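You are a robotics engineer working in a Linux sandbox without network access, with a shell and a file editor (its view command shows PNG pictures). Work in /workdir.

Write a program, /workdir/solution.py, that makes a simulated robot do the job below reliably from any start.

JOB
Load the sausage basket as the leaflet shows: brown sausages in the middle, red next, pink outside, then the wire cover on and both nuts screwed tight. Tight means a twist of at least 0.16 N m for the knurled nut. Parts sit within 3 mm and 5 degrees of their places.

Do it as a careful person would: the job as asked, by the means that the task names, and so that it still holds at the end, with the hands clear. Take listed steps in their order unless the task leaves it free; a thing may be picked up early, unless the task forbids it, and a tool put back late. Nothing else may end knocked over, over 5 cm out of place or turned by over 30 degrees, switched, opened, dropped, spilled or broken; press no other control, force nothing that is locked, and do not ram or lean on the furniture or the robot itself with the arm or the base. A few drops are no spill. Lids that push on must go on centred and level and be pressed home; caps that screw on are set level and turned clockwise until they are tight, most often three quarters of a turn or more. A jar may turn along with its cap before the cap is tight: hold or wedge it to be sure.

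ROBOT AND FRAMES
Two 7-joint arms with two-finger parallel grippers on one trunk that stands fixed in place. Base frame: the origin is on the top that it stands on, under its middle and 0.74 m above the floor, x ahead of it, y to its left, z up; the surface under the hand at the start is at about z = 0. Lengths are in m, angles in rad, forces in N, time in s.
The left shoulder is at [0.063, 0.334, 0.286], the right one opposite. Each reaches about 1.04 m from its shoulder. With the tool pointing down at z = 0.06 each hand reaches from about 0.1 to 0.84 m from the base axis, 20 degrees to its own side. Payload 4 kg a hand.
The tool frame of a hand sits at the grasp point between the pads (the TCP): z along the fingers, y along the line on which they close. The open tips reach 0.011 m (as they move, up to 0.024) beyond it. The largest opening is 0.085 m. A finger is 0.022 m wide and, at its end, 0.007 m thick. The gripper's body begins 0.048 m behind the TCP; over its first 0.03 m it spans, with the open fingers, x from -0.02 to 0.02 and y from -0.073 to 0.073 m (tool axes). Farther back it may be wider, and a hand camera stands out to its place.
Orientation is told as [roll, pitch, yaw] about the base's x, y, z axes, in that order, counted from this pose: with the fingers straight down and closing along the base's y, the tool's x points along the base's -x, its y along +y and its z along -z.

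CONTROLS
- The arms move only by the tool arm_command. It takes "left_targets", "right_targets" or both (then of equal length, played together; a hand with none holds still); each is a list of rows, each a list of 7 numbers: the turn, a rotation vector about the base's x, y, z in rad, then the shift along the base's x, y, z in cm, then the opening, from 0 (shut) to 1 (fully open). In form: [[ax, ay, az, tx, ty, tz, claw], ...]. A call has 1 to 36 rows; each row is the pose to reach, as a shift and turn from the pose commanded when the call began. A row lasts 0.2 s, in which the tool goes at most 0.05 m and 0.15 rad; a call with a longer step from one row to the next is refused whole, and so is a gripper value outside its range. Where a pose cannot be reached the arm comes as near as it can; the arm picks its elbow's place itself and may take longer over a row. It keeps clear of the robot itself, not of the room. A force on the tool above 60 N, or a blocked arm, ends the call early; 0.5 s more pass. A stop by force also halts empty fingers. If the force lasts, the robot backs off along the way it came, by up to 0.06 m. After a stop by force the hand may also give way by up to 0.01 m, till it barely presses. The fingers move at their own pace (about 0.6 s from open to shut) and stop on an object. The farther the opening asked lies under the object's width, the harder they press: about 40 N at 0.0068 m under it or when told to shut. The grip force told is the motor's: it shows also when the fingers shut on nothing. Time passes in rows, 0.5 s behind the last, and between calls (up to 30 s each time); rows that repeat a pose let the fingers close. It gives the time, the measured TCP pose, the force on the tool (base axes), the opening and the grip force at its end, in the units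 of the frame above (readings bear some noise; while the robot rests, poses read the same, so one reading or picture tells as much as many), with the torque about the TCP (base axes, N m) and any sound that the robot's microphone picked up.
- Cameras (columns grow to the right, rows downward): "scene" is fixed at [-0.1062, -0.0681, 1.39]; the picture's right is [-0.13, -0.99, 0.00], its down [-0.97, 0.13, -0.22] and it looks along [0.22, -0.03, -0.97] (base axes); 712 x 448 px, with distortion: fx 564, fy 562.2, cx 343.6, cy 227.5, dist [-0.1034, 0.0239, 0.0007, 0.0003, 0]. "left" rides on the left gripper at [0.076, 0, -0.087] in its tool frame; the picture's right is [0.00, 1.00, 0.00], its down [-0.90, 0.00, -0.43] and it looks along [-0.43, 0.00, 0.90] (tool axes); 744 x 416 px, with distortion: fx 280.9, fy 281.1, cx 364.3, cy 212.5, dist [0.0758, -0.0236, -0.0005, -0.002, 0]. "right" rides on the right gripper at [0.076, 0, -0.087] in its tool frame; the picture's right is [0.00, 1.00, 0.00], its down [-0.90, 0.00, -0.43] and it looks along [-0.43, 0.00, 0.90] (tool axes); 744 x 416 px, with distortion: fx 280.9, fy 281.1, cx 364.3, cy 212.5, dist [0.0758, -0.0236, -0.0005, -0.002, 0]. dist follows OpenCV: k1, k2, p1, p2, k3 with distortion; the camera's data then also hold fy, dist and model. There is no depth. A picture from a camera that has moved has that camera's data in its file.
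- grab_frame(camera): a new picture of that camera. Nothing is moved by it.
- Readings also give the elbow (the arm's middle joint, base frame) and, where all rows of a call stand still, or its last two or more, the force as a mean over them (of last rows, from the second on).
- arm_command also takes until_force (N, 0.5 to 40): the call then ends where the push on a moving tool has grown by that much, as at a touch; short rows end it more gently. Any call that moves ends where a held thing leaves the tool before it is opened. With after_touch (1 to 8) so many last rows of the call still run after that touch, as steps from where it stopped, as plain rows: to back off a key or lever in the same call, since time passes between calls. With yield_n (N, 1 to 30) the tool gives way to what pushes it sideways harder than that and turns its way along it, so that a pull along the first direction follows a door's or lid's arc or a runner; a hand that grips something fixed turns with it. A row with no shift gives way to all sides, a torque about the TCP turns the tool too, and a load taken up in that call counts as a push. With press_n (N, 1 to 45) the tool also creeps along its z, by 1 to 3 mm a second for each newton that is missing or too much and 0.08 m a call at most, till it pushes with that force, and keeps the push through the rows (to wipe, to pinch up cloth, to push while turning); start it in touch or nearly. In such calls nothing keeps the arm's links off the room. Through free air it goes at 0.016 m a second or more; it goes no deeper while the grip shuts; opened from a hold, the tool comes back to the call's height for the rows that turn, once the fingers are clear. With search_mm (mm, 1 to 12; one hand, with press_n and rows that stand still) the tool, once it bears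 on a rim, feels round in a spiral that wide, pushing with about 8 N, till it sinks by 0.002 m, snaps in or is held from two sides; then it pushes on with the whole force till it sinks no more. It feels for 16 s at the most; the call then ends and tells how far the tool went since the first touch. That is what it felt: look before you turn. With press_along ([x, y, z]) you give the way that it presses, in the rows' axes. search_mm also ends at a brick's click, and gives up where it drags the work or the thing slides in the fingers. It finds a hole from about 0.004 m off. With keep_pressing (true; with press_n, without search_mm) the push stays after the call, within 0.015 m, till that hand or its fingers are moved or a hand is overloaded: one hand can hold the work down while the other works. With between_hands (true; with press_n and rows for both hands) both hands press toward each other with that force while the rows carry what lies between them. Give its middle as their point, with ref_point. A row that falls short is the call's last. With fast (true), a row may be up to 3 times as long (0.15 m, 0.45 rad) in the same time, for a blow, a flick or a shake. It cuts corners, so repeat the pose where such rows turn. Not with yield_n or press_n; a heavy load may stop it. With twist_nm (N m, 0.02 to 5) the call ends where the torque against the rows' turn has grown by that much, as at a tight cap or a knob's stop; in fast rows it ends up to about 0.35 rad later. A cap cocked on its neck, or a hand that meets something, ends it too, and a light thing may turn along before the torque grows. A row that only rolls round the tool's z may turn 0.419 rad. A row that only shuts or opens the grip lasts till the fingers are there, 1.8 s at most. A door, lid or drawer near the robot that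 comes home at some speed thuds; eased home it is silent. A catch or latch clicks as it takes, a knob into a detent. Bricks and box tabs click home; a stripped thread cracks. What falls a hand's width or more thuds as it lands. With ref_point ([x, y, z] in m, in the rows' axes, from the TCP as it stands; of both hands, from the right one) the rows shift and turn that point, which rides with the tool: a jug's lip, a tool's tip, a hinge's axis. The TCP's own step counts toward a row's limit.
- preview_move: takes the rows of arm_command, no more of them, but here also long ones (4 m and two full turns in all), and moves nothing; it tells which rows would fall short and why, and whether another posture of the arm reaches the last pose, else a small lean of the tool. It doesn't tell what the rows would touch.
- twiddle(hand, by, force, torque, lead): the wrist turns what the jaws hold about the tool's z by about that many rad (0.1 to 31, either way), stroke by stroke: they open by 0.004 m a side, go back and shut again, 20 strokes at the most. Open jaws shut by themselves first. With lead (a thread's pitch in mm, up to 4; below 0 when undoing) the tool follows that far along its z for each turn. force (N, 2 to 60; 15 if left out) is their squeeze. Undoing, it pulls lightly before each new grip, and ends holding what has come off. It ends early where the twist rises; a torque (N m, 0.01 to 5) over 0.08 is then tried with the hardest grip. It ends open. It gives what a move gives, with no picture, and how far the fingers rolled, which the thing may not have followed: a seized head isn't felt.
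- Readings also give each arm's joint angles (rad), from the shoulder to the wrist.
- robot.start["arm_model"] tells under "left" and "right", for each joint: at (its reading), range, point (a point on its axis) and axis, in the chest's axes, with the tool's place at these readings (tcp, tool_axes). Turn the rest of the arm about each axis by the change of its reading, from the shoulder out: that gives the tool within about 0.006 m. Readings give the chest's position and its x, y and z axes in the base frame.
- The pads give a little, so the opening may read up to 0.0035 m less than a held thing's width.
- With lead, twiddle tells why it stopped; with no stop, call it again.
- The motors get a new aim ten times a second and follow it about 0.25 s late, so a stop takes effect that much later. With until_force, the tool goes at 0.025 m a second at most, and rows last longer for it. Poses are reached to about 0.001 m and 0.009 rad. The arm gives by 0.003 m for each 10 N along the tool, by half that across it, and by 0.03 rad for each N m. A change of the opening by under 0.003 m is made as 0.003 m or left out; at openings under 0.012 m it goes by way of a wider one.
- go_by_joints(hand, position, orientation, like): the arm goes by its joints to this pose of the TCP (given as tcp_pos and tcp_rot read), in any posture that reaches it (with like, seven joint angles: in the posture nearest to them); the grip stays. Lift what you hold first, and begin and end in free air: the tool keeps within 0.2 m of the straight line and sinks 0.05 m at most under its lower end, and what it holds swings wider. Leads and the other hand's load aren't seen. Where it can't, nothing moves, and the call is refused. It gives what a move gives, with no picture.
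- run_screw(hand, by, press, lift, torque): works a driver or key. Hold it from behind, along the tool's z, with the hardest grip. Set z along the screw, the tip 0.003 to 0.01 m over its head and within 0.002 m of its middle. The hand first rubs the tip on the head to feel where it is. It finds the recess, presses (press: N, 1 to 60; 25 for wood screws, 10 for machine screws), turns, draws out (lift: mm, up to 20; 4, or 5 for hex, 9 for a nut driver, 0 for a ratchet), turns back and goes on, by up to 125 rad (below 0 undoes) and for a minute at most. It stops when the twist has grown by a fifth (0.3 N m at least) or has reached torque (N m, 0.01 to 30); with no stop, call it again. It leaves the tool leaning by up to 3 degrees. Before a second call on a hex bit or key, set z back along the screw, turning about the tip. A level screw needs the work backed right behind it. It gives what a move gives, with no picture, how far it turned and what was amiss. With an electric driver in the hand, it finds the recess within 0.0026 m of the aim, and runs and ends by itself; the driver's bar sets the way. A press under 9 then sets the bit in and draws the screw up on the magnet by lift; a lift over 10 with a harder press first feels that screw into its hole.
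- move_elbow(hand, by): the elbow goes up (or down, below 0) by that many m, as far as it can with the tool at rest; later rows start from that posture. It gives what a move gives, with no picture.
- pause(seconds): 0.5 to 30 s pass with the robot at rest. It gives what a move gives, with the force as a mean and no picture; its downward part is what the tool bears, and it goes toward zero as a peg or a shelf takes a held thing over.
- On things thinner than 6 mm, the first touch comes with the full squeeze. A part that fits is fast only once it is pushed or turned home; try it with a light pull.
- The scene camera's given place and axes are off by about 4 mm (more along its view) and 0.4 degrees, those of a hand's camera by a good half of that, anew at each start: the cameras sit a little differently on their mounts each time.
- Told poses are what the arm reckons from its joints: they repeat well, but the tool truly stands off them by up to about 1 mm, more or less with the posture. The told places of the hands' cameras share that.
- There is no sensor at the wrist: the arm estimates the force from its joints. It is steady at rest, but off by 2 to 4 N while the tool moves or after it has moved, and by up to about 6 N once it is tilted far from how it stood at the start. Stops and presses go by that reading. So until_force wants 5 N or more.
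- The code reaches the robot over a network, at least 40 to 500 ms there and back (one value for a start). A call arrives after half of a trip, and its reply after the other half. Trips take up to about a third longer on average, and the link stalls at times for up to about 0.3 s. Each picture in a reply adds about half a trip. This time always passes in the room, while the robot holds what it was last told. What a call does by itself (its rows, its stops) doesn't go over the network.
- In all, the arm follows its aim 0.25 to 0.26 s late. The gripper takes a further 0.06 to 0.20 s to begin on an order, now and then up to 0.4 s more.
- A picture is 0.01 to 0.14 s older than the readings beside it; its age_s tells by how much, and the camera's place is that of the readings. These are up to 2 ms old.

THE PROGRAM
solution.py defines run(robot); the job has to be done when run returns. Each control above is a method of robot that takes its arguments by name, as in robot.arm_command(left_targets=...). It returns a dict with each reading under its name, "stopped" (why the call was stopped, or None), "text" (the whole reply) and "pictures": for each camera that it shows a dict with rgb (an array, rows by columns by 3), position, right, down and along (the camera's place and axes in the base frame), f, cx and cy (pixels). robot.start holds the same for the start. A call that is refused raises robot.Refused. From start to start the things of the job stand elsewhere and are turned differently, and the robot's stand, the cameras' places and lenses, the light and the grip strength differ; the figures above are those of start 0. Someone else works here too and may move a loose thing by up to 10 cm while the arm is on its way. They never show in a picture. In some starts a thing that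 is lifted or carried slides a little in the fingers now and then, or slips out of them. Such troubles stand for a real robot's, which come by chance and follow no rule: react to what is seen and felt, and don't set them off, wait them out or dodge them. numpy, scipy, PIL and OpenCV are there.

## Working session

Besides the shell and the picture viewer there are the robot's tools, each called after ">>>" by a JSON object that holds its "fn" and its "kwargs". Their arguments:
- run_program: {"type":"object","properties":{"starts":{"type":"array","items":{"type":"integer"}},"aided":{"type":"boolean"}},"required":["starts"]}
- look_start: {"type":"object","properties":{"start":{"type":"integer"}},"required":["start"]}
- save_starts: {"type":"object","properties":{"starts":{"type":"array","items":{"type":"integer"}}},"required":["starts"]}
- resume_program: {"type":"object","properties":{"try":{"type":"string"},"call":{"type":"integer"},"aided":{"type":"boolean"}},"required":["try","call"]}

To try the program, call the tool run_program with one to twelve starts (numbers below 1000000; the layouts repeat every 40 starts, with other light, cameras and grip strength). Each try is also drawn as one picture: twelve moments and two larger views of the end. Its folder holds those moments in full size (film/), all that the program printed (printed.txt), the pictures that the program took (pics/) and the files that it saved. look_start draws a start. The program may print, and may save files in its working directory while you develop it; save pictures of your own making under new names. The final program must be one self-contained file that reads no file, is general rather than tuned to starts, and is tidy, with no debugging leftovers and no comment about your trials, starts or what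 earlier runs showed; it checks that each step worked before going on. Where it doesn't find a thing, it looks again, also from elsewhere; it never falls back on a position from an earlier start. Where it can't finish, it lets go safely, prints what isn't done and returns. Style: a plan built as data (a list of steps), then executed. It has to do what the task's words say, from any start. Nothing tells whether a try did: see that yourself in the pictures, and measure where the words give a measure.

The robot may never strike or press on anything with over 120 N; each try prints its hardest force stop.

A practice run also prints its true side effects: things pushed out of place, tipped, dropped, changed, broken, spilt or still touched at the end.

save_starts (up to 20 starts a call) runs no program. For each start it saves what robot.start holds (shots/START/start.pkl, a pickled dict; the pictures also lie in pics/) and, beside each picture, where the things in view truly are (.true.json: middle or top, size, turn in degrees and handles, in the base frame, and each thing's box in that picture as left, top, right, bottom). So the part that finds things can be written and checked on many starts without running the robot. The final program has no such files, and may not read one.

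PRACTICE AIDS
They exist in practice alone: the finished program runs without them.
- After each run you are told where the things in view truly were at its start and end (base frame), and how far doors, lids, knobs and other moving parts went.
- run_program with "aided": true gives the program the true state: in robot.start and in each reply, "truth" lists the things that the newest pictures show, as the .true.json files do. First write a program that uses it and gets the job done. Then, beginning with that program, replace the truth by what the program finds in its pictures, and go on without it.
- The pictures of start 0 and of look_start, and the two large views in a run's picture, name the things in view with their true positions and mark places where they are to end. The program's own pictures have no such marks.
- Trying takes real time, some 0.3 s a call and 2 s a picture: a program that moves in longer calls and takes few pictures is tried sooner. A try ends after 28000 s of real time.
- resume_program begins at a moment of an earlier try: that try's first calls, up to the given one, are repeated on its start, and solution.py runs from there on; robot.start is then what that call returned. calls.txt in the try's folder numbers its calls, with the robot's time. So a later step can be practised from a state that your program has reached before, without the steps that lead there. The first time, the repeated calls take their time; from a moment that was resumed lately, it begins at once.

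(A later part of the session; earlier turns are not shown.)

```bash
cd /workdir; ls; wc -l src/*; cat src/a_head.py
```

```text
b.sh
build.sh
pics
runs
shots
solution.py
src
src_bak4
src_bak5
src_bak6
src_bak7
start0
tmp
tools
    109 src/a_head.py
    186 src/b_arm.py
    201 src/c_things.py
    283 src/d_view.py
     69 src/dev_log.py
     43 src/dev_table.py
     13 src/dev_truth.py
    350 src/e_table.py
      9 src/exp10.py
     20 src/exp3.py
     22 src/exp4.py
     20 src/exp5.py
     18 src/exp6.py
     20 src/exp7.py
     25 src/exp8.py
     26 src/exp9.py
    106 src/f_body.py
    567 src/g_job.py
     37 src/kin0.py
      0 src/old
   2124 total
"""Load the sausage basket: brown, red and pink sausages, then the wire cover, then both nuts.

Lengths are in m and angles in rad. A pose is a 4 x 4 matrix in the base frame.
"""
import itertools
from collections import Counter
from dataclasses import dataclass, replace

import cv2
import numpy as np
from scipy import ndimage
from scipy.spatial.transform import Rotation

HANDS = ("left", "right")
X, Y, Z = np.eye(3)
DOWN = np.diag([-1.0, 1.0, -1.0])
FULL_OPENING = 0.085
STIFFNESS = 3300    # of an arm along its tool, N / m

# The parts, in their own frames: x along their length, z up.
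SAUSAGE_RADIUS, SAUSAGE_HALF = 0.0115, 0.0417
NUT_RADIUS, HUB_RADIUS, BORE_RADIUS = 0.0119, 0.0068, 0.00345
NUT_HALF, NUT_WAIST, NUT_LEAD = 0.008, -0.0022, 0.001       # the knurl lies above the waist, the hub below it
STUD_X, STUD_SHOULDER, STUD_TOP = 0.127, 0.0395, 0.052
BOARD, SLOT_Z, HANDLE_Z = 0.008, 0.026, 0.035
STARTED_NUT_Z, TIGHT_NUT_Z = 0.057, 0.0515
START_TURN = 0.5
SAUSAGES = ("brown", "red", "pink")


class Trouble(Exception):
    """A step did not work this time."""


# ---------------------------------------------------------------- geometry

def turn(axis, angle):
    """Rotation matrices about the coordinate axis 0, 1 or 2."""
    i, j = (axis + 1) % 3, (axis + 2) % 3
    m = np.zeros(np.shape(angle) + (3, 3))
    m[..., axis, axis] = 1
    m[..., i, i] = m[..., j, j] = np.cos(angle)
    m[..., j, i] = np.sin(angle)
    m[..., i, j] = -m[..., j, i]
    return m


def pose(position=(0, 0, 0), axes=np.eye(3)):
    m = np.eye(4)
    m[:3, :3], m[:3, 3] = axes, position
    return m


def lying(x, y, z, yaw, lean=0.0):
    return pose((x, y, z), turn(2, yaw) @ turn(1, lean))


def shifted(frame, by):
    return pose(frame[:3, 3] + by, frame[:3, :3])


def carry(frame, points):
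    return np.asarray(points, float) @ frame[:3, :3].T + frame[:3, 3]


def inverse(frame):
    return pose(-frame[:3, 3] @ frame[:3, :3], frame[:3, :3].T)


def heading(frame):
    return np.arctan2(-frame[0, 1], frame[1, 1])


def leaning(frame):
    """How far a frame is tipped about its own y."""
    return np.arctan2(-frame[2, 0], frame[2, 2])


def wrap(angle, period=2 * np.pi):
    return (angle + period / 2) % period - period / 2


def norm(vectors):
    return np.linalg.norm(vectors, axis=-1)


def unit(vectors):
    return vectors / (norm(vectors)[..., None] + 1e-12)


def box(frame, low, high, radius=0.0):
    """A solid: the box between two corners in a frame, swollen by a radius."""
    low, high = np.array(low, float), np.array(high, float)
    return carry(frame, (low + high) / 2), frame[:3, :3], (high - low) / 2, radius


def rod(start, end, radius):
    along = np.subtract(end, start)
    axes = np.linalg.svd(along[None])[2].T
    return np.add(start, end) / 2, axes, X * norm(along) / 2, radius


def distance(points, solids):
    """From each point to the nearest of the solids; below zero inside one."""
    nearest = np.ones(points.shape[:-1])
    for centre, axes, half, radius in solids:
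        over = np.abs((points - centre) @ axes) - half
        nearest = np.minimum(nearest, norm(np.maximum(over, 0)) + np.minimum(over.max(-1), 0) - radius)
    return nearestwc: src/old: Is a directory
```

```bash
cd /workdir; cat src/e_table.py
```

```text
# ---------------------------------------------------------------- finding things

def unsupported(view, spots, on_board, blinds):
    """How ill the ground at some spots agrees with being a board, or else the bare table."""
    spots = spots * (1, 1, 0) + BOARD / 2 * Z
    blue = view.sample(view.materials["table"], view.project(spots))[view.sees(spots, blinds)]
    return np.mean(blue if on_board else 1 - blue) if len(blue) > 1 else 0


def odd_sausage(view, frame, blinds):
    """A sausage's low end needs bare table, a raised middle a board."""
    low = SAUSAGE_HALF * X * (1 if frame[2, 0] < 0 else -1)
    raised = carry(frame, low)[2] > SAUSAGE_RADIUS + BOARD / 2
    return 0.1 * unsupported(view, carry(frame, np.outer((0.017, -0.017), Y) + (0 if raised else low)), raised, blinds)


def odd_nut(view, frame, blinds):
    """The bore is dark in the face that shows. A nut's top is plain; upside down it shows the hub's ring."""
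    place, upright, up = frame[:3, 3], frame[2, 2] > 0.9, unit(view.eye - frame[:3, 3]) @ frame[:3, 2]
    odd = 0.2 * unsupported(view, circle(place, 0.021, count=8)[:, 0], place[2] > NUT_HALF + 0.8 * BOARD, blinds)
    bore, *beside = view.light(carry(frame, np.outer((0, 0.0052, -0.0052), Y) + np.sign(up) * NUT_HALF * Z))
    odd += 0.15 * (ramp(np.mean(beside) - bore, 0.3, 0.05) if abs(up) > 0.15 else 0.6)
    face = [circle((NUT_HALF if upright else NUT_WAIST) * Z, radius)[:, 0] for radius in np.linspace(0.0055, 0.009, 8)]
    face = carry(frame, np.stack(face, 1))
    face = face[view.sees(face, blinds).all(1)]
    if abs(frame[2, 2]) > 0.9 and len(face) > 10 and norm(place - view.eye) < 0.45:
        ring = ramp(np.median(np.ptp(view.light(face), axis=1)), 0.07, 0.17)
        odd += 0.25 * (ring if upright else 1 - ring)
    return odd + 0.04 * (not upright)


@dataclass
class Looks:
    """How one kind of thing shows in pictures."""
    outline: object
    material: str
    spread: tuple       # how far it is looked for: three shifts and three turns
    planes: tuple       # the heights at which a new one is sought; all but the first only at the basket
    turns: int          # at how many headings
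    sides: tuple        # how far inside and outside of its outline the material is compared
    share: float        # how much of a new one must be in sight
    proof: float        # and how well that must agree
    count: int = 1
    rests: tuple = ((0, 0),)    # how it can lie on the table or a board: (height, lean)
    seats: tuple = ()           # and how in the basket
    oddness: object = None      # what else in a picture speaks against a way to lie


NUT_LIES = ((NUT_HALF, 0), (NUT_RADIUS, np.pi / 2), (NUT_HALF, np.pi), (0.0102, 0.72))
SAUSAGE_LIES = ((SAUSAGE_RADIUS, 0), (SAUSAGE_RADIUS + BOARD, 0), (0.0173, 0.14), (0.0173, -0.14))
LOOKS = {kind: Looks(sausage_outline, kind, (0.01, 0.01, 0.006, 1e-4, 0.1, 0.15), (0.016, 0.04), 24, (0.005, 0.005),
                     0.8, 0.66, 2, SAUSAGE_LIES, ((SLOT_Z, 0),), odd_sausage) for kind in SAUSAGES}
LOOKS["nut"] = Looks(nut_outline, "brass", (0.01, 0.01, 0.005, 0.1, 0.1, 0.3), (0.01, 0.052, 0.03), 1, (0.003, 0.004),
                     0.7, 0.7, 2, tuple((z + under, lean) for under in (0, BOARD) for z, lean in NUT_LIES),
                     ((STARTED_NUT_Z, 0), (TIGHT_NUT_Z, 0)), odd_nut)
LOOKS["cover"] = Looks(cover_outline, "pale", (0.008, 0.008, 0.008, 0.05, 0.05, 0.05), (0.0, STUD_SHOULDER, 0.02), 90,
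                       (0.001, 0.005), 0.5, 0.66, seats=((STUD_SHOULDER, 0),))
LOOKS["basket"] = Looks(basket_outline, "dark", (0.01, 0.01, 0.001, 0.005, 0.005, 0.05), (0.0,), 60,
                        (0.003, 0.009), 0.5, 0.57)
LEAFLET = Looks(leaflet_outline, "pale", (0.02, 0.02, 0.002, 0.003, 0.003, 0.05), (0.0,), 90, (0.01, 0.01), 0.4, 0.45)
CELL, FINE = 0.01, 0.0025
POOR, FAIR, GOOD = 0.33, 0.42, 0.85     # agreements at which a known thing is given up, kept, and beyond question


def laid(view, frame, height, yaw=0.0, lean=0.0):
    """The frame at a height that shows at the same place in the picture."""
    sight = frame[:3, 3] - view.eye
    return lying(*(view.eye + sight * (height - view.eye[2]) / sight[2]), heading(frame) + yaw, lean)


def refit(view, looks, frame, blinds, doubt=None, in_basket=False):
    """The best match near a frame. One picture tells depth poorly, so unmoved or resting poses go first."""
    def fit(start, spread, reach):
        tip = turn(1, leaning(start))
        found = match(view, lambda eye: looks.outline(eye @ tip) @ tip.T, looks.material, start @ pose(axes=tip.T),
                      np.minimum(looks.spread, spread), blinds, reach)
        return replace(found, frame=found.frame @ pose(axes=tip))

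    def merit(found):
        odd = looks.oddness(view, found.frame, blinds) if looks.oddness and not in_basket else 0
        return found.agreement - odd - 0.2 * abs(found.frame[2, 0]) * (looks.material != "brass")

    free = fit(frame, 1, looks.spread[0])
    if not free.share:
        return free
    slack = 0.0005 + 0.003 * norm(frame[:3, 3] - view.eye)
    options = [(merit(free) - (0.07 if in_basket else 0.15), free)]
    if doubt:
        doubt = max(doubt, 0.001) + slack / 2
        still = fit(frame, (doubt, doubt, slack / 2, 0.005, 0.005, doubt / 0.15), 0.004)
        options.append((merit(still), replace(still, doubt=free.doubt)))
    for height, lean in looks.seats if in_basket else looks.rests:
        fallen = abs(np.sin(lean)) > 0.5
        if abs(height - free.frame[2, 3]) > 0.015 or fallen and max(option[0] for option in options) > GOOD:
            continue
        for yaw in np.arange(8 if fallen else 1) * np.pi / 4:
            spread = (1, 1, slack, 0.005, 0.005 + 0.04 * (0 < abs(lean) < 0.5), 1)
            rest = fit(laid(view, free.frame, height, yaw, lean), spread, 0.006 if fallen else 0.003)
            tipped = bool(doubt) and abs(rest.frame[2, 2] - frame[2, 2]) > 0.2
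            options.append((merit(rest) - 0.01 - 2 * abs(height - frame[2, 3]) - 0.08 * tipped, rest))
    return max(options, key=lambda option: option[0])[1]


def refit_held(view, looks, frame, blinds):
    """The best match of a thing between the fingers, where it can only slide along the pads and swing."""
    def fit(start, slide, swing):
        spread = np.minimum(looks.spread, (slide, 0.0005, slide, 0.004, swing, 0.004))
        return match(view, looks.outline, looks.material, start, spread, blinds, 4 * slide)

    options = [(fit(frame, 0.0008, 0.004), 0), (fit(frame, 0.002, 0.004), 0.03), (fit(frame, 0.002, 0.15), 0.08)]
    options += [(fit(shifted(frame, -drop * Z), 0.0012, 0.004), 0.05) for drop in (0.004, 0.008, 0.012)]
    if max(found.agreement for found, _ in options) < FAIR:
        options += [(fit(moved(frame, (x, 0, z, 0, swing, 0)), 0.003, 0.15), 0.15)
                    for x, z, swing in itertools.product((-0.024, -0.008, 0.008, 0.024), (0, -0.01), (0, 0.25, -0.25))]
    return max(options, key=lambda option: option[0].agreement - option[1])[0]


def likely_frames(view, looks, cells, open_to_view, height, most):
    """The frames at which the picture, laid flat over the table's cells, fits a thing's outline best."""
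    line = looks.outline(5 * Z)
    line = line[line[:, 0, 2] < 0.04]
    fine = grid(*(np.arange(cells[0, 0, i], cells[-1, -1, i], FINE) for i in (0, 1)), height + np.median(line[:, 0, 2]))
    picture = np.minimum(np.atleast_3d(view.sample(view.materials[looks.material], view.project(fine)))[..., 0], 1)
    picture = cv2.GaussianBlur(picture * cv2.resize(open_to_view.astype(np.float32), picture.shape[::-1]), (0, 0), 0.7)
    half = int((norm(line[:, 0]).max() + looks.sides[1]) / FINE) + 2
    yaws, scores = np.linspace(-np.pi / 2, np.pi / 2, looks.turns, endpoint=False), []
    for yaw in yaws:
        kernel = np.zeros((2 * half + 1,) * 2, np.float32)
        for side, weight in ((-looks.sides[0], 1), (looks.sides[1], -1)):
            spots = (line[:, 0] + side * unit(line[:, 2] * (1, 1, 0))) @ turn(2, yaw).T
            np.add.at(kernel, tuple(np.rint(spots[:, :2] / FINE).astype(int).T + half), weight / len(line))
        scores.append(cv2.filter2D(picture, -1, kernel, borderType=cv2.BORDER_CONSTANT))
    best, which = np.max(scores, 0), np.argmax(scores, 0)
    least = max(0.12, 0.5 * best.max() * (looks.count == 1))
    peaks = np.argwhere((best == ndimage.maximum_filter(best, 13)) & (best > least))
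    peaks = sorted(peaks, key=lambda peak: -best[tuple(peak)])[:most]
    return [lying(*fine[i, j, :2], height, yaws[which[i, j]]) for i, j in peaks]


def sausage_colour(view, frame, blinds):
    """Red shows best on the side toward the camera; pink and brown differ in how light their top is."""
    eye, tones = carry(inverse(frame), view.eye), []
    for part in (1, 1 / 3):
        angles = part * np.arctan2(eye[1], eye[2]) + np.linspace(-0.5, 0.5, 7)
        spots = grid(np.linspace(-0.04, 0.04, 15), SAUSAGE_RADIUS * np.sin(angles), SAUSAGE_RADIUS * np.cos(angles))
        spots = carry(frame, spots[view.sees(carry(frame, spots), blinds)])
        if len(spots) < 50:
            return None
        tones.append(view.sample(view.tones, view.project(spots)))
    side, top = tones
    if np.percentile(side[:, 0], 65) > 0.47:
        return "red"
    return "pink" if np.percentile(top[:, 2] - top[:, 0], 70) > 0.12 else "brown"


def table_edge(view):
    """Where the table ends on the right, next to the fence."""
    ys = np.arange(-1.2, -0.3, 0.005)
    blue = view.sample(view.materials["table"], view.project(grid(np.arange(-0.05, 0.7, 0.01), ys, 0.0)))
    return ys[ndimage.correlate1d(blue.mean(0), [-1] * 10 + [0] + [1] * 10).argmax()]


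class Table:
    """What is known of the table and the things on it."""

    def __init__(self, scene):
        self.edge, self.things = table_edge(scene), []
        self.leaflet = Thing("leaflet", None, doubt=0.02)
        self.cells = grid(np.arange(-0.06, 0.68, CELL), self.edge + np.arange(0, 0.88, CELL), 0.0)
        self.bare = np.zeros(self.cells.shape[:2], bool)
        self.interest = np.zeros(self.bare.shape)     # how much each cell is worth a look
        self.middle = np.array([0.25, self.edge + 0.36, 0])
        self.wonder(self.middle, 0.4)

    @property
    def basket(self):
        return next((thing for thing in self.things if thing.kind == "basket"), None)

    def of(self, kind):
        return [thing for thing in self.things if thing.kind == kind and not thing.lost]

    def missing(self):
        return [kind for kind in ("basket", "cover", *SAUSAGES, "nut") if len(self.of(kind)) < LOOKS[kind].count]

    def tall(self):
        return tall_things(self.edge, self.leaflet.frame)

    def solids(self, but=None):
        return [solid for thing in self.things if thing is not but for solid in thing.solids()]

    def blinds(self, thing, but=()):
        """What the things hide of one of them."""
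        others = [other for other in self.things if other not in (thing, *but) and not other.lost]
        handle = thing.blinds()[:1] if thing.kind == "cover" else []
        return [solid for other in others for solid in other.blinds()] + handle

    def in_basket(self, thing):
        if thing.kind == "basket" or not self.basket:
            return False
        return (abs(carry(inverse(self.basket.frame), thing.place)) < (0.14, 0.05, 0.07)).all()

    def riders(self):
        """The things in and on the basket."""
        return [thing for thing in self.things if self.in_basket(thing) and not thing.held]

    def pinned(self):
        """The things that are held in the basket by others."""
        riders = self.riders()
        covered, screwed_on = any(thing.kind == "cover" for thing in riders), any(thing.turned for thing in riders)
        return [thing for thing in riders if covered and thing.kind in SAUSAGES or screwed_on and thing.kind == "cover"]

    def wonder(self, place, radius):
        """Makes the cells round a place, and less so all others, worth a look."""
        near = ramp(norm((self.cells - place)[..., :2]), radius + 0.05, radius)
        self.interest = np.maximum(self.interest, 0.03 + near)

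    def lose(self, thing):
        """Forgets where a thing is; the basket is kept, for what lies in it."""
        thing.lost = True
        self.wonder(thing.place, 0.12)
        self.things = [other for other in self.things if not other.lost or other.kind == "basket"]

    def update(self, view, blinds, inspection=False):
        """Takes in a picture of a hand's camera: follows the known things, and seeks the missing ones.

        What is placed already goes with the basket, and is only judged anew at an inspection.
        """
        open_to_view = self.chart(view, blinds, 0.62)
        blinds = blinds + self.tall()
        for thing in self.things:
            thing.seen = False
        for kinds in (("basket",), ("cover",), (*SAUSAGES, "nut")):
            for thing in [thing for kind in kinds for thing in self.of(kind)]:
                if not (thing.held or thing.placed and not inspection or thing in self.pinned()
                        or thing in self.riders() and self.basket.lost):
                    self.follow(view, thing, blinds)
            for kind in kinds:
                self.seek(view, kind, open_to_view, blinds)
        self.interest[open_to_view & (norm(self.cells - view.eye) < 0.5) & ~view.dazzled(self.cells)] *= 0.1

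    def overlook(self, scene, blinds):
        """Seeks missing sausages in the scene camera's picture, which is first lined up with the basket."""
        blinds = blinds + self.tall()
        for basket in self.of("basket"):
            found = refit(scene, LOOKS["basket"], basket.frame, blinds + self.blinds(basket))
            if found.agreement > FAIR and found.share > 0.3:
                scene.frame = shifted(scene.frame, basket.place - found.frame[:3, 3])
        for kind in SAUSAGES:
            self.seek(scene, kind, scene.sees(self.cells + 0.015 * Z, blinds), blinds)

    def chart(self, view, blinds, farthest):
        """Finds the leaflet and notes where the table is bare; gives the cells that are open to view."""
        near = (norm(self.cells - view.eye) < farthest) & (unit(view.eye - self.cells)[..., 2] > 0.45)
        open_to_view, leaflet = near & view.sees(self.cells + 0.015 * Z, blinds), self.leaflet
        starts = [leaflet.frame] if leaflet.frame is not None else [
            start for start in likely_frames(view, LEAFLET, self.cells, open_to_view, 0.0, 12)
            if start[0, 0] > 0.9 and start[0, 3] > 0.38 and start[1, 3] < self.edge + 0.65]
        matches = [refit(view, LEAFLET, start, blinds) for start in starts]
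        for found in sorted(matches, key=lambda found: -found.agreement):
            if found.agreement > LEAFLET.proof and found.share > LEAFLET.share and found.doubt < leaflet.doubt:
                leaflet.frame, leaflet.doubt = found.frame, found.doubt
                break
        open_to_view &= view.sees(self.cells + 0.015 * Z, self.tall())
        clear = open_to_view & view.sees(self.cells, blinds + self.solids(), 0.005)
        self.bare[clear] = view.sample(view.materials["table"], view.project(self.cells))[clear] > 0.4
        return open_to_view

    def follow(self, view, thing, blinds):
        """Corrects a known thing's frame, or gives it up if it is plainly not there."""
        looks, blinds = LOOKS[thing.kind], blinds + self.blinds(thing)
        found = refit(view, looks, thing.frame, blinds, thing.doubt, self.in_basket(thing))
        thing.dazzled = view.dazzled(circle(thing.place, 0.022)[:, 0], looks.material).mean() > 0.15
        steepness, shift = unit(view.eye - thing.place)[2], norm(found.frame[:3, 3] - thing.place)
        plain = found.share > 0.6 * looks.share and found.doubt < 0.004 and steepness > 0.4
        if found.agreement > FAIR and found.share > 0.1 and shift < 0.003 + 2 * thing.doubt * plain \
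                or found.agreement > looks.proof and plain:
            thing.seen = found.doubt < 0.004
            ahead = unit(thing.place - view.eye) @ view.frame[:3, 2] > 0.85
            if found.doubt < (2 if ahead else 0.7) * max(thing.doubt, 0.001) or shift > 3 * found.doubt:
                self.settle(thing, found)
            elif thing is self.basket and any(other.held for other in self.things):
                self.settle(thing, replace(found, doubt=thing.doubt))   # for aiming, even a part of it counts
            if thing.kind in SAUSAGES and plain and not thing.placed and steepness > 0.6:
                thing.colours += (sausage_colour(view, thing.frame, blinds),)
                thing.kind = max((thing.kind, *SAUSAGES), key=thing.colours.count)
        elif plain and (found.agreement < POOR or shift > 0.003 + 2 * thing.doubt):
            if not (thing.turned or thing.dazzled):
                self.lose(thing)

    def settle(self, thing, found):
        """Gives a thing a new frame; what lies in the basket goes along with it."""
        for rider in self.riders() if thing is self.basket else ():
            rider.frame = found.frame @ inverse(thing.frame) @ rider.frame
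        thing.frame, thing.doubt, thing.seen, thing.lost = found.frame, found.doubt, True, False

    def seek(self, view, kind, open_to_view, blinds):
        """Adds the things of a kind that the picture shows and that are not yet known."""
        looks = LOOKS[kind]
        for height in looks.planes:
            if kind not in self.missing() or not open_to_view.any() or height > looks.planes[0] and not self.riders():
                return
            for start in likely_frames(view, looks, self.cells, open_to_view, height, 5 * looks.count ** 2):
                if (kind in self.missing() and not self.taken(view, kind, start)
                        and (height == looks.planes[0] or norm(start[:3, 3] - self.basket.place) < 0.16)):
                    self.admit(view, Thing(kind, start), blinds)

    def taken(self, view, kind, frame):
        """Whether what shows at a frame is a thing that is known already."""
        others = [solid for thing in self.things if thing.kind != "basket" for solid in thing.blinds()[:1]]
        return LOOKS[kind].count > 1 and struck(view.eye, frame[None, :3, 3], others, beyond=0.06)[0]

    def admit(self, view, thing, blinds):
        """Takes a thing for real if its outline and its colour are borne out."""
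        looks, old = LOOKS[thing.kind], self.basket if thing.kind == "basket" else None
        riders = self.riders() if old else []
        if old and abs(wrap(heading(thing.frame) - heading(old.frame))) > np.pi / 2:
            thing.frame = thing.frame @ lying(0, 0, 0, np.pi)
        blinds = blinds + self.blinds(thing, riders)
        for rider in riders:
            blinds += Thing(rider.kind, thing.frame @ inverse(old.frame) @ rider.frame).blinds()
        found = refit(view, looks, thing.frame, blinds, None, self.in_basket(thing))
        if found.agreement > POOR:
            found = refit(view, looks, laid(view, found.frame, thing.place[2]), blinds, None, self.in_basket(thing))
        if (found.agreement < looks.proof or found.share < looks.share * (0.6 if riders else 1)
                or found.doubt > 0.005 * max(view.eye[2], 1) or self.taken(view, thing.kind, found.frame)
                or thing.kind in SAUSAGES and sausage_colour(view, found.frame, blinds) != thing.kind):
            return
        self.settle(old or thing, found)
        self.things += [] if old else [thing]
        if thing.kind == "nut" and self.in_basket(thing):
            on_stud = norm(abs(carry(inverse(self.basket.frame), thing.place)[:2]) - (STUD_X, 0)) < 0.004
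            thing.turned = START_TURN if on_stud else None
        for other in self.of("brown") if thing.kind == "cover" else ():
            if not other.held and other not in self.riders() and distance(other.place, thing.solids()[1:]) < 0.02:
                self.lose(other)    # that was the cover's wooden handle

    def free_spots(self, thing, lie):
        """Goals on bare table with room round them, the nearest to the basket first."""
        random, room = np.random.default_rng(0), ndimage.distance_transform_edt(np.pad(self.bare, 1))[1:-1, 1:-1] * CELL
        balls = np.array(GRIPS[thing.kind].outline, float)[:, :3]
        solids, spots = self.solids(thing) + TRUNK + self.tall(), []
        for cell in random.permutation(self.cells[room > 0.03])[:1500]:
            frame = lying(*cell[:2], lie[0], random.uniform(0, 2 * np.pi), lie[1])
            points = carry(frame, np.vstack([balls, balls * (1, 0, 1)]))
            under = ndimage.map_coordinates(room, ((points - self.cells[0, 0]) / CELL).T[:2], order=1)
            if under.min() > 0.03 and cell[1] < self.edge + 0.7 and distance(points, solids).min() > 0.03:
                spots.append(Goal(frame))
        return sorted(spots, key=lambda spot: norm(spot.frame[:3, 3] - self.basket.place - 0.1 * X))[:200:5]
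```

```bash
cd /workdir; sed -n 1,300p src/g_job.py
```

```text
# ---------------------------------------------------------------- the job

SWEEPS = (3.0, 2.0, 1.4, 1.0, 0.6)      # strokes at a nut, as far as the room allows
RUN_DOWN, MOST_TURN = 6.2 * 2 * np.pi, 8 * 2 * np.pi
TIGHT_TWIST = 0.2
NUDGES = 0.0011 * np.array([(0, 0, 0), (1, 0, 0), (-1, 0, 0), (0, 1, 0), (0, -1, 0), (2, 0, 0), (-2, 0, 0)])
LEEWAYS = (0.0013, 0.0018, 0.002)       # how far from its seat a thing may seem, in the mean of one, two or more looks
STATIONS = ((0.38, HANDS), (0.38, HANDS), (None, ()), (0.3, ["left"]), (None, ()), (0.3, ["right"]), (None, ()),
            (0.38, HANDS), (0.22, HANDS))
MOST_TRIES = 15


@dataclass
class Hold:
    hand: str
    thing: Thing
    in_hand: np.ndarray     # the thing's frame in the tool frame
    origin: Goal            # where it was taken from


class Job:
    def __init__(self, robot):
        self.robot, self.body, self.hold = robot, Body(robot), None
        self.mounts, self.random = dict.fromkeys(HANDS), np.random.default_rng(0)
        self.step, self.tries, self.done = None, Counter(), False
        self.tried = []     # the tool poses aimed at since a thing last went into its seat
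        scene = View(robot.start["pictures"]["scene"])
        self.table = Table(scene)
        self.rests = rest_postures(self.table.edge)
        for hand in HANDS:
            self.look(hand, robot.start)
        if self.table.leaflet.frame is None:
            self.table.chart(scene, self.body.solids(), 2.0)

    # ---- looking

    def look(self, hand, reply=None, inspection=False):
        """Takes in a picture of a hand's camera: where the things are, and how the held one sits in the fingers."""
        body, hold = self.body, self.hold
        picture = (reply or self.robot.grab_frame(camera=hand))["pictures"][hand]
        tool, opening = body.tool(hand), body.opening(hand)
        if self.mounts[hand] is None and not hold:
            self.mounts[hand] = true_mount(picture, tool, opening)
        view = View(picture, None if self.mounts[hand] is None else tool @ self.mounts[hand])
        blinds = own_blinds(hand, body.joints(hand), tool, opening, body.joints(other_hand(hand)))
        if hold:
            handle = Thing("cover", tool @ hold.in_hand).blinds()[:1] if hold.thing.kind == "cover" else []
            found = refit_held(view, LOOKS[hold.thing.kind], tool @ hold.in_hand, blinds + handle)
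            if found.agreement > POOR:
                hold.in_hand = inverse(tool) @ found.frame
            hold.thing.frame = tool @ hold.in_hand
        self.table.update(view, blinds, inspection)

    def vantage(self, points, weights, height, hands=HANDS):
        """Takes a hand to where its camera, about that high, shows the most of some weighted points."""
        body, hold, picture = self.body, self.hold, self.robot.start["pictures"]["left"]
        weights, views, ways = weights / weights.sum(), [], []
        lens = inverse(Body(self.robot).tool("left")) @ Camera(picture).frame

        def gain(tool, blinds):
            camera = Camera(picture, tool @ lens)
            near = norm(points - camera.eye) < 1.3 * height
            return weights @ (near & camera.sees(points, blinds + self.table.tall(), 0.01))

        for aim in self.random.choice(points, 300, p=weights):
            axes = turn(2, self.random.uniform(0, 2 * np.pi)) @ turn(1, self.random.uniform(-0.2, 0.6)) @ DOWN
            sight = axes @ unit(Z - 0.2 * X)
            tool = pose(aim + sight * height / sight[2] - axes @ lens[:3, 3], axes)
            views.append((gain(tool, TRUNK + [box(tool, (-0.011, -0.06, -0.08), (0.011, 0.06, 0.015))]), tool))
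        views.sort(key=lambda view: -view[0])
        for (seen, tool), hand in itertools.product(views, [hold.hand] if hold else hands):
            if sum(way[1] == hand for way in ways) < 8 and seen > max([way[0] for way in ways] + [0]):
                space = self.space(hand, body.opening(hand), self.load(hand))
                found = min(space.hand_gap(tool), tool[2, 3] - 0.1) > 0.035 and space.posture([tool])
                if found and found[0] < 1.5:
                    rest = self.rests[other_hand(hand)]
                    effort = norm(found[1] - body.joints(hand)) + norm(rest - body.joints(other_hand(hand)))
                    seen = min(seen, gain(tool, own_blinds(hand, found[1], tool, body.opening(hand), rest)))
                    ways.append((seen - 0.05 * found[0] - 0.02 * effort, hand, found[1]))
        if not ways:
            raise Trouble("no place to look from")
        _, hand, joints = max(ways, key=lambda way: way[0])
        self.travel(hand, joints)
        return hand

    def survey(self, kinds):
        """Looks from one station after another till all things of these kinds are found."""
        table = self.table
        for station in STATIONS:
            if set(kinds) & set(table.missing()):
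                attempt(self.look_from, *station)
        if set(kinds) & set(table.missing()):
            table.wonder(table.middle, 0.4)
            raise Trouble("not found: " + ", ".join(table.missing()))

    def look_from(self, height, hands):
        """Looks with one of the hands at what is least known of the table; without hands, with the scene camera."""
        table, body = self.table, self.body
        if hands:
            cells = table.cells[::2, ::2].reshape(-1, 3) + 0.015 * Z
            weights = table.interest[::2, ::2].ravel() * (distance(cells, table.tall() + TRUNK) > 0.015)
            self.look(self.vantage(cells, weights + 1e-9, height, hands))
        elif set(table.missing()) & set(SAUSAGES):
            table.overlook(View(self.robot.grab_frame(camera="scene")["pictures"]["scene"]), body.solids())

    def inspect(self, plan):
        """Looks at the basket from above, and notes what lies in its seat."""
        top = grid(np.linspace(-0.14, 0.14, 9), np.linspace(-0.06, 0.06, 5), 0.03).reshape(-1, 3)
        points = carry(self.table.basket.frame, top)
        self.look(self.vantage(points, np.ones(len(points)), 0.29), inspection=True)
        for step in plan if self.table.basket.seen else ():
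            for thing in [thing for thing in self.table.of(step.kind) if thing.seen and step.check is sits]:
                seats = [goal for goal in self.seats(step) if lies_at(thing, goal)]
                offsets = tuple((thing.place - goal.frame[:3, 3])[:2] for goal in seats)
                thing.offsets = offsets and thing.offsets + offsets
                leeway = LEEWAYS[:len(thing.offsets)]
                thing.placed = bool(offsets) and (thing.placed or norm(np.mean(thing.offsets, 0)) < leeway[-1])

    # ---- moving

    def load(self, hand):
        hold = self.hold
        return GRIPS[hold.thing.kind].load(hold.in_hand) if hold and hold.hand == hand else ()

    def space(self, hand, opening, load=()):
        """The room for planning a hand's work, with the other arm at rest."""
        return Space(hand, self.table.tall(), self.rests[other_hand(hand)], opening, load)

    def travel(self, hand, joints):
        """Takes one hand to a posture, after the other has gone to rest."""
        body = self.body
        for who, goal in ((other_hand(hand), self.rests[other_hand(hand)]), (hand, joints)):
            if abs(body.joints(who) - goal).max() > (0.02 if who == hand else 0.15):
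                space = Space(who, self.table.tall(), body.joints(other_hand(who)), body.opening(who), self.load(who))
                body.travel(who, goal, space)
        if self.hold:
            self.check_hold()

    def rise(self):
        """Brings both hands up from among the things."""
        body = self.body
        for hand in HANDS:
            if body.tool(hand)[2, 3] < 0.115:
                near = shifted(body.tool(hand), 0.025 * Z)
                back = max(0.125 - near[2, 3], 0) / near[2, 2] * near[:3, 2]
                body.follow(hand, body.line(hand, near, 0.01))
                body.follow(hand, body.line(hand, shifted(near, back), 0.02))

    # ---- choosing

    def toll(self, tool, need_of_view=1):
        """What a tool pose costs for its tilt, and for each time that it was tried in vain."""
        return tilt_cost(tool, need_of_view) + sum(not apart(tool, old) for old in self.tried)

    def way_to_take(self, hand, things, grip, tool, bound, sweep=0.0):
        fallen, fingers = things[0].fallen, hand_balls(grip.ready)
        fingers[:, :3] = carry(tool, fingers[:, :3])
        variants = variants_of(grip.yaws, grip.rolls, fingers, grip.floor)
        if grip.rough and fallen:
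            variants = [(cost, pose(axes=things[0].frame[:3, :3].T) @ variant) for cost, variant in variants]
        shutting = [hand_balls(opening) for opening in np.arange(grip.ready, grip.release, -0.012)[1:]]
        targets = [(thing, thing.frame, self.table.solids(thing)) for thing in things]
        return easiest_reach(self.space(hand, grip.ready, shutting), targets, tool, variants, self.body.joints(hand),
                             lambda tool: self.toll(tool, 3 if fallen else 1), bound, sweep)

    def way_to_put(self, hand, thing, goals, tool, bound=np.inf):
        grip, small, on_basket = GRIPS[thing.kind], self.table.solids(thing), bool(goals[0].base)
        return easiest_reach(self.space(hand, grip.release), [(goal, goal.frame, small) for goal in goals], tool,
                             variants_of(grip.yaws, grip.rolls[:3 if on_basket else 1]), self.body.joints(hand),
                             self.toll, bound, START_TURN if thing.kind == "nut" and on_basket else 0.0)

    def transfer(self, things, goals, bound=np.inf, grip=None):
        """The easiest hand and way to take one of the things so that it can be put at one of the goals."""
        grip, best = grip or GRIPS[things[0].kind], None
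        lean = leaning(things[0].frame) if things[0].fallen and not grip.rough else 0
        pitches = dict.fromkeys(pitch + side * lean for pitch in PITCHES for side in (1, -1))
        for shift, pitch, hand in itertools.product(grip.shifts, pitches, HANDS):
            cost, tool = 30 * abs(shift), grip.tool(pitch, shift)
            take = self.way_to_take(hand, things, grip, tool, bound - cost)
            put = take and self.way_to_put(hand, things[0], goals, tool, bound - cost - take.cost)
            if put:
                best, bound = (hand, take), cost + take.cost + put.cost
        return best

    def way_to_work(self, thing, grip, sweeps=(0.0,)):
        """The easiest hand and way to work at a thing where it lies, with the most room to turn."""
        bound, best = np.inf, None
        for sweep, pitch, hand in itertools.product(sweeps, PITCHES, HANDS):
            cost = 0.75 * abs(pitch) + (sweep and 2 / sweep)
            reach = self.way_to_take(hand, [thing], grip, grip.tool(pitch), bound - cost, sweep)
            if reach:
                bound, best = cost + reach.cost, (hand, reach)
        if not best:
            raise Trouble(f"no hand gets at the {thing.kind}")
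        return best

    # ---- handling

    def come_to(self, hand, reach):
        """Brings the open fingers down round a thing, looking twice on the way; gives the approach."""
        thing, kind, body = reach.target, reach.target.kind, self.body
        planned = reach.tool_at(thing.frame)
        self.tried.append(planned)
        body.fingers(hand, reach.opening)
        self.travel(hand, reach.joints)
        for afar in (True, False):
            self.look(hand)
            if afar and not (thing.seen or thing.turned or thing.dazzled):
                self.table.lose(thing)
            tools = approach(reach.tool_at(thing.frame))
            if thing.lost or thing.kind != kind or apart(tools[2], planned):
                raise Trouble(f"the {kind} is not where it was")
            body.move(hand, tools[1])
        short = body.lower(hand, tools[2], 8)
        if short > 0.005:
            thing.hemmed = kind in SAUSAGES
            if not (thing.seen or thing.turned):
                self.table.lose(thing)
            raise Trouble(f"something is in the fingers' way at the {kind}")
        if short > 0.0011:      # the tips may bear on a board, which they would drag along as they shut
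            body.follow(hand, [shifted(tools[2], (short + 0.001) * Z)])
        return tools

    def take(self, hand, reach):
        thing, body = reach.target, self.body
        tools = self.come_to(hand, reach)
        body.fingers(hand, GRIPS[thing.kind].squeeze)
        in_hand = inverse(body.tool(hand)) @ thing.frame @ pose(axes=reach.variant[:3, :3])
        in_hand[1, 3] = 0
        self.hold = Hold(hand, thing, in_hand, Goal(thing.frame))
        thing.held, thing.placed, thing.offsets = True, False, ()
        self.check_hold(np.inf if thing.fallen else 0.002)
        body.move(hand, tools[1], step=0.01)
        body.move(hand, tools[0])

    def check_hold(self, leeway=np.inf):
        """The fingers must be stopped by something, and within the leeway of the held thing's width."""
        hold, grip = self.hold, GRIPS[self.hold.thing.kind]
        opening = self.body.opening(hold.hand)
        if opening < max(grip.squeeze + 0.0008, 0.005) or abs(opening - grip.width) > leeway:
            self.table.lose(self.unhand())
            self.body.fingers(hold.hand, grip.ready)
            raise Trouble(f"the {hold.thing.kind} is not in the fingers")

    def unhand(self):
        """Notes that the held thing stays where the hand has it."""
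        thing, frame = self.hold.thing, self.body.tool(self.hold.hand) @ self.hold.in_hand
        thing.frame = lying(*frame[:3, 3], heading(frame), np.round(leaning(frame) / (np.pi / 2)) * np.pi / 2)
        thing.doubt, thing.held, self.hold = 0.003, False, None
        return thing

    def bring(self, goals):
        """Carries the held thing to just above the easiest of the goals; gives its Reach, or None if there is none."""
        hold, body = self.hold, self.body
        for _ in range(3):
            reach = self.way_to_put(hold.hand, hold.thing, goals, inverse(hold.in_hand))
            if not reach:
                return None
            planned = reach.tool_at(reach.target.frame)
            self.travel(hold.hand, reach.joints)
            if not apart(self.aim(reach), planned):
                self.tried.append(planned)
                body.move(hold.hand, approach(reach.tool_at(reach.target.frame))[1])
                return reach
        raise Trouble("the goal keeps changing")

    def aim(self, reach):
        """Looks, and gives the tool pose that puts the held thing at its goal."""
        self.check_hold()
        base, known = reach.target.base, list(self.table.things)
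        self.look(self.hold.hand)
        if base.lost if base else known != self.table.things:
            raise Trouble("things at the goal are not where they were")
        reach.tool = inverse(self.hold.in_hand)
        return reach.tool_at(reach.target.frame)

    def let_go(self):
        hand = self.hold.hand
        self.withdraw(hand, GRIPS[self.unhand().kind])

    def withdraw(self, hand, grip):
        body = self.body
        body.fingers(hand, grip.release)
        tools = approach(body.aims[hand])
        body.move(hand, tools[1], step=0.01)
        body.fingers(hand, grip.ready)
        body.move(hand, tools[0])

    def spots_for(self, thing):
        """Free spots for each way in which a thing may be laid down, the most upright first."""
        lies = NUT_LIES[:3] if thing.kind == "nut" else LOOKS[thing.kind].rests[:1]
        return filter(None, (self.table.free_spots(thing, lie) for lie in lies))

    def set_down(self, spots=None):
        """Puts the held thing on a free spot of the table or, if there is none, back where it was."""
        hand, thing = self.hold.hand, self.hold.thing
        if not spots:
            attempt(self.survey, LOOKS)
```

```bash
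cd /workdir; sed -n 300,570p src/g_job.py
```

```text
            attempt(self.survey, LOOKS)
            if not self.hold:
                raise Trouble(f"the {thing.kind} is gone from the fingers")
        choices = [spots] if spots else [*self.spots_for(thing), [self.hold.origin]]
        reach = next(filter(None, map(self.bring, choices)), None)
        if not reach:
            raise Trouble(f"no free spot for the {thing.kind}")
        self.body.lower(hand, shifted(reach.tool_at(reach.target.frame), -0.002 * Z), 6)
        self.let_go()
        self.look(hand)

    def fit(self, reach):
        """Lowers the held thing into its seat, aiming anew until it goes home."""
        hold, body = self.hold, self.body
        for nudge in NUDGES:
            tool = shifted(self.aim(reach), (reach.target.frame @ reach.variant)[:3, :3] @ nudge)
            if apart(approach(tool)[1], body.tool(hold.hand)):
                raise Trouble("the goal has changed")
            body.move(hold.hand, shifted(tool, 0.02 * Z))
            short = body.lower(hold.hand, shifted(tool, -0.002 * Z), 6) - 0.002
            self.check_hold()
            if short < 0.004 and (hold.thing.kind != "nut" or self.start_thread()):
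                return True
            body.move(hold.hand, approach(tool)[1], step=0.005)
        return False

    def start_thread(self):
        """Turns the nut a little on the stud, and tries with a light pull whether the thread has caught."""
        hand, body = self.hold.hand, self.body
        start, force = body.aims[hand], body.upward_force(hand)
        centre = (start @ self.hold.in_hand)[:3, 3]
        end = screwed(start, centre, START_TURN)
        body.follow(hand, stroke(shifted(start, -0.001 * Z), centre, 0, START_TURN))
        body.follow(hand, body.line(hand, shifted(end, 0.004 * Z), 0.002))
        pulls = force - body.upward_force(hand), STIFFNESS * (body.aims[hand] - body.tool(hand))[2, 3]
        if np.mean(pulls) > 4.5:
            self.hold.thing.turned = START_TURN
            body.follow(hand, [end])
            return True
        body.follow(hand, stroke(shifted(start, 0.004 * Z), centre, START_TURN, 0))
        return False

    # ---- the steps

    def seats(self, step):
        return [Goal(seat, self.table.basket) for seat in step.seats]

    def open_seats(self, step):
        return [goal for goal in self.seats(step) if not any(step.check(t, goal) for t in self.table.of(step.kind))]

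    def loose(self, step):
        things = [t for t in self.table.of(step.kind) if not any(step.check(t, goal) for goal in self.seats(step))]
        if not things:
            raise Trouble(f"no {step.kind} is left to see to")
        return things

    def put_on(self, step):
        """Fills one of the step's open seats; what lies astray in the basket or has fallen over is seen to first."""
        table, goals = self.table, self.open_seats(step)
        strays = [thing for thing in table.riders() if not (thing.placed or thing.turned or thing in table.pinned())]
        if self.hold and (self.hold.thing.kind != step.kind or strays):
            return self.set_down()
        if not self.hold:
            awkward = [thing for thing in self.loose(step) if thing.fallen or thing.hemmed]
            things = (strays + awkward)[:1] or self.loose(step)
            if things[0].hemmed:
                return self.roll_clear(things[0])
            goals = goals if things[0].kind == step.kind else []
            way = goals and not things[0].fallen and self.transfer(things, goals)
            if not way:
                return self.relay(things, goals)
            self.take(*way)
        reach = self.bring(goals)
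        if reach and self.fit(reach):
            self.tried = []
            self.let_go()
        else:
            self.set_down()

    def relay(self, things, goals):
        """Moves a thing to a free spot, as upright as one grip allows; best to one within reach of the goals."""
        kind = things[0].kind
        attempt(self.survey, LOOKS)
        grips = [GRIPS[kind], *ROUGH_GRIPS.get(kind, ())]
        for bound, grip, spots in itertools.product((5, np.inf), grips, self.spots_for(things[0])):
            way = self.transfer(things, spots, bound, grip)
            if not way:
                continue
            for spot in spots if goals else ():
                onward = self.transfer([Thing(kind, spot.frame)], goals, 3)
                better = onward and self.transfer(things, [spot], bound, grip)
                if better:
                    way, spots = better, [spot]
                    break
            self.take(*way)
            return self.set_down(spots)
        things[0].hemmed = kind in SAUSAGES
        raise Trouble(f"no hand gets at the {kind}")

    def roll_clear(self, sausage):
        """Rolls a sausage under the tips of the shut fingers toward its freer side."""
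        body, solids = self.body, self.table.solids(sausage) + self.table.tall() + TRUNK
        sausage.hemmed = False
        hand, reach = self.way_to_work(sausage, TIPS_OVER_SAUSAGE)
        body.lower(hand, shifted(self.come_to(hand, reach)[2], -0.015 * Z), 5)
        start = shifted(body.aims[hand], -0.002 * Z)
        spine = carry(sausage.frame, np.outer((-SAUSAGE_HALF, 0, SAUSAGE_HALF), X))
        way = max(np.outer((0.025, -0.025), sausage.frame[:3, 1]), key=lambda way: distance(spine + way, solids).min())
        body.follow(hand, [start])
        body.follow(hand, body.line(hand, shifted(start, way), 0.004))
        sausage.frame, sausage.doubt = shifted(sausage.frame, way / 2), 0.01
        self.withdraw(hand, TIPS_OVER_SAUSAGE)

    def tighten(self, step):
        """Screws one of the nuts tight."""
        nut, grip = self.loose(step)[0], GRIPS["nut"]
        hand, reach = self.way_to_work(nut, grip, SWEEPS)
        start = self.come_to(hand, reach)[2]
        try:
            self.screw_down(hand, nut, start, reach.sweep)
        finally:
            self.withdraw(hand, grip)

    def screw_down(self, hand, nut, start, sweep):
        """Runs the nut down, feels twice in a row for the twist, and ends with a stroke in which the fingers slip."""
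        body, grip, angle, stops = self.body, GRIPS["nut"], 0.0, 0
        space = self.space(hand, grip.release)
        while not nut.tight:
            if angle:
                body.follow(hand, stroke(start, nut.place, angle, 0), grip.release)
            body.fingers(hand, grip.squeeze)
            if abs(body.opening(hand) - grip.width) > 0.002:
                self.table.lose(nut)
                raise Trouble("the nut is not on its stud")
            if nut.turned > MOST_TURN or space.link_gap(body.joints(hand)) < 0.005:
                raise Trouble("the nut did not come tight")
            running, feeling = nut.turned < RUN_DOWN, nut.turned >= RUN_DOWN and stops < 2
            angle = min(sweep, max(RUN_DOWN - nut.turned, 0.5) if running else 1.0)
            stop = body.follow(hand, stroke(start, nut.place, 0, angle), **{"twist_nm": TIGHT_TWIST} if feeling else {})
            if stop and not feeling:
                raise Trouble(stop)
            if stop:
                angle = wrap(heading(start) - heading(body.tool(hand)))
            if running:
                sunk = -NUT_LEAD * angle / (2 * np.pi) * Z
                start, nut.frame = shifted(start, sunk), shifted(nut.frame, sunk)
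            nut.turned, nut.tight, stops = nut.turned + max(angle, 0.1), stops == 2, stops + 1 if stop else 0

    # ---- the whole

    def next_step(self, plan):
        """The first step that is not done, or None. What seems to lie askew in the basket is looked at again."""
        self.survey(["basket"])
        for _ in () if self.hold else LEEWAYS:
            self.survey([step.kind for step in self.undone(plan)[:1]])
            self.inspect(plan)
            if self.table.basket.seen and all(thing.placed or thing.turned for thing in self.table.riders()):
                break
        steps = self.undone(plan)[:1]
        self.survey(["basket"] + [step.kind for step in steps if not self.hold])
        return steps[0] if steps else None

    def advance(self, plan):
        """Makes one try at the first step that is not done."""
        self.step = self.next_step(plan)
        self.done = self.step is None
        if self.step:
            self.step.action(self, self.step)

    def undone(self, plan):
        return [step for step in plan if not self.table.of("basket") or self.open_seats(step)]

    def recover(self):
        """After a trouble: keeps what is well held, lets go of all else, and brings the hands up."""
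        if self.hold and self.hold.thing.turned:
            attempt(self.let_go)
        if self.hold:
            attempt(self.check_hold)
        for hand in () if self.hold else HANDS:
            self.body.fingers(hand, max(self.body.asked[hand], GRIPS["nut"].release))
        self.rise()

    def finish(self):
        """Lays down what is still held, and takes both arms to rest."""
        for _ in range(3):
            if self.hold and not attempt(self.set_down):
                self.recover()
        for hand in HANDS:
            self.travel(hand, self.rests[hand])


def own_blinds(hand, joints, tool, opening, other_joints):
    """What the robot itself hides from a hand's camera."""
    arms = ARMS[hand].solids(joints)[:2] + ARMS[other_hand(hand)].solids(other_joints)
    return finger_blinds(tool, opening) + TRUNK + arms


def stroke(tool, centre, first, last):
    """The poses of a clockwise turn about a nut, between two angles."""
    return [screwed(tool, centre, a) for a in np.linspace(first, last, int(abs(last - first) / 0.135) + 2)[1:]]


def apart(a, b):
    """Whether two poses differ so much that a way planned for one does not serve for the other."""
    return norm(a[:3, 3] - b[:3, 3]) > 0.018 or abs(a[:3, :3] - b[:3, :3]).max() > 0.25


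def lies_at(thing, goal):
    off = inverse(goal.frame) @ thing.frame
    return norm(off[:2, 3]) < 0.004 and abs(off[2, 3]) < 0.004 and norm(off[1:3, 0]) < 0.07


def sits(thing, goal):
    return thing.placed and lies_at(thing, goal)


def is_started(nut, goal):
    return nut.turned is not None and norm((nut.place - goal.frame[:3, 3])[:2]) < 0.02


def is_tight(nut, goal):
    return is_started(nut, goal) and nut.tight


@dataclass(eq=False)
class Step:
    name: str
    kind: str
    seats: list     # frames on the basket
    action: object
    check: object


def slots(x):
    return [lying(side * x, 0, SLOT_Z, np.pi / 2) for side in (1, -1)]


STUDS = [lying(side * STUD_X, 0, STARTED_NUT_Z, 0) for side in (1, -1)]
PLAN = [
    Step("brown sausages in the middle", "brown", slots(0.019), Job.put_on, sits),
    Step("red sausages next to them", "red", slots(0.057), Job.put_on, sits),
    Step("pink sausages outside", "pink", slots(0.095), Job.put_on, sits),
    Step("wire cover on the studs", "cover", [lying(0, 0, STUD_SHOULDER, 0)], Job.put_on, sits),
    Step("nuts started on the studs", "nut", STUDS, Job.put_on, is_started),
    Step("nuts screwed tight", "nut", STUDS, Job.tighten, is_tight),
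]


def attempt(action, *arguments):
    """Tells whether the action went through without a trouble."""
    try:
        action(*arguments)
    except Trouble as trouble:
        print(trouble)
        return False
    return True


def run(robot):
    job = Job(robot)
    attempt(job.survey, LOOKS)
    while not job.done and job.tries[job.step] < MOST_TRIES:
        if not attempt(job.advance, PLAN):
            attempt(job.recover)
        job.tries[job.step] += 1
    attempt(job.finish)
    for step in job.undone(PLAN):
        print("Not done:", step.name)
```

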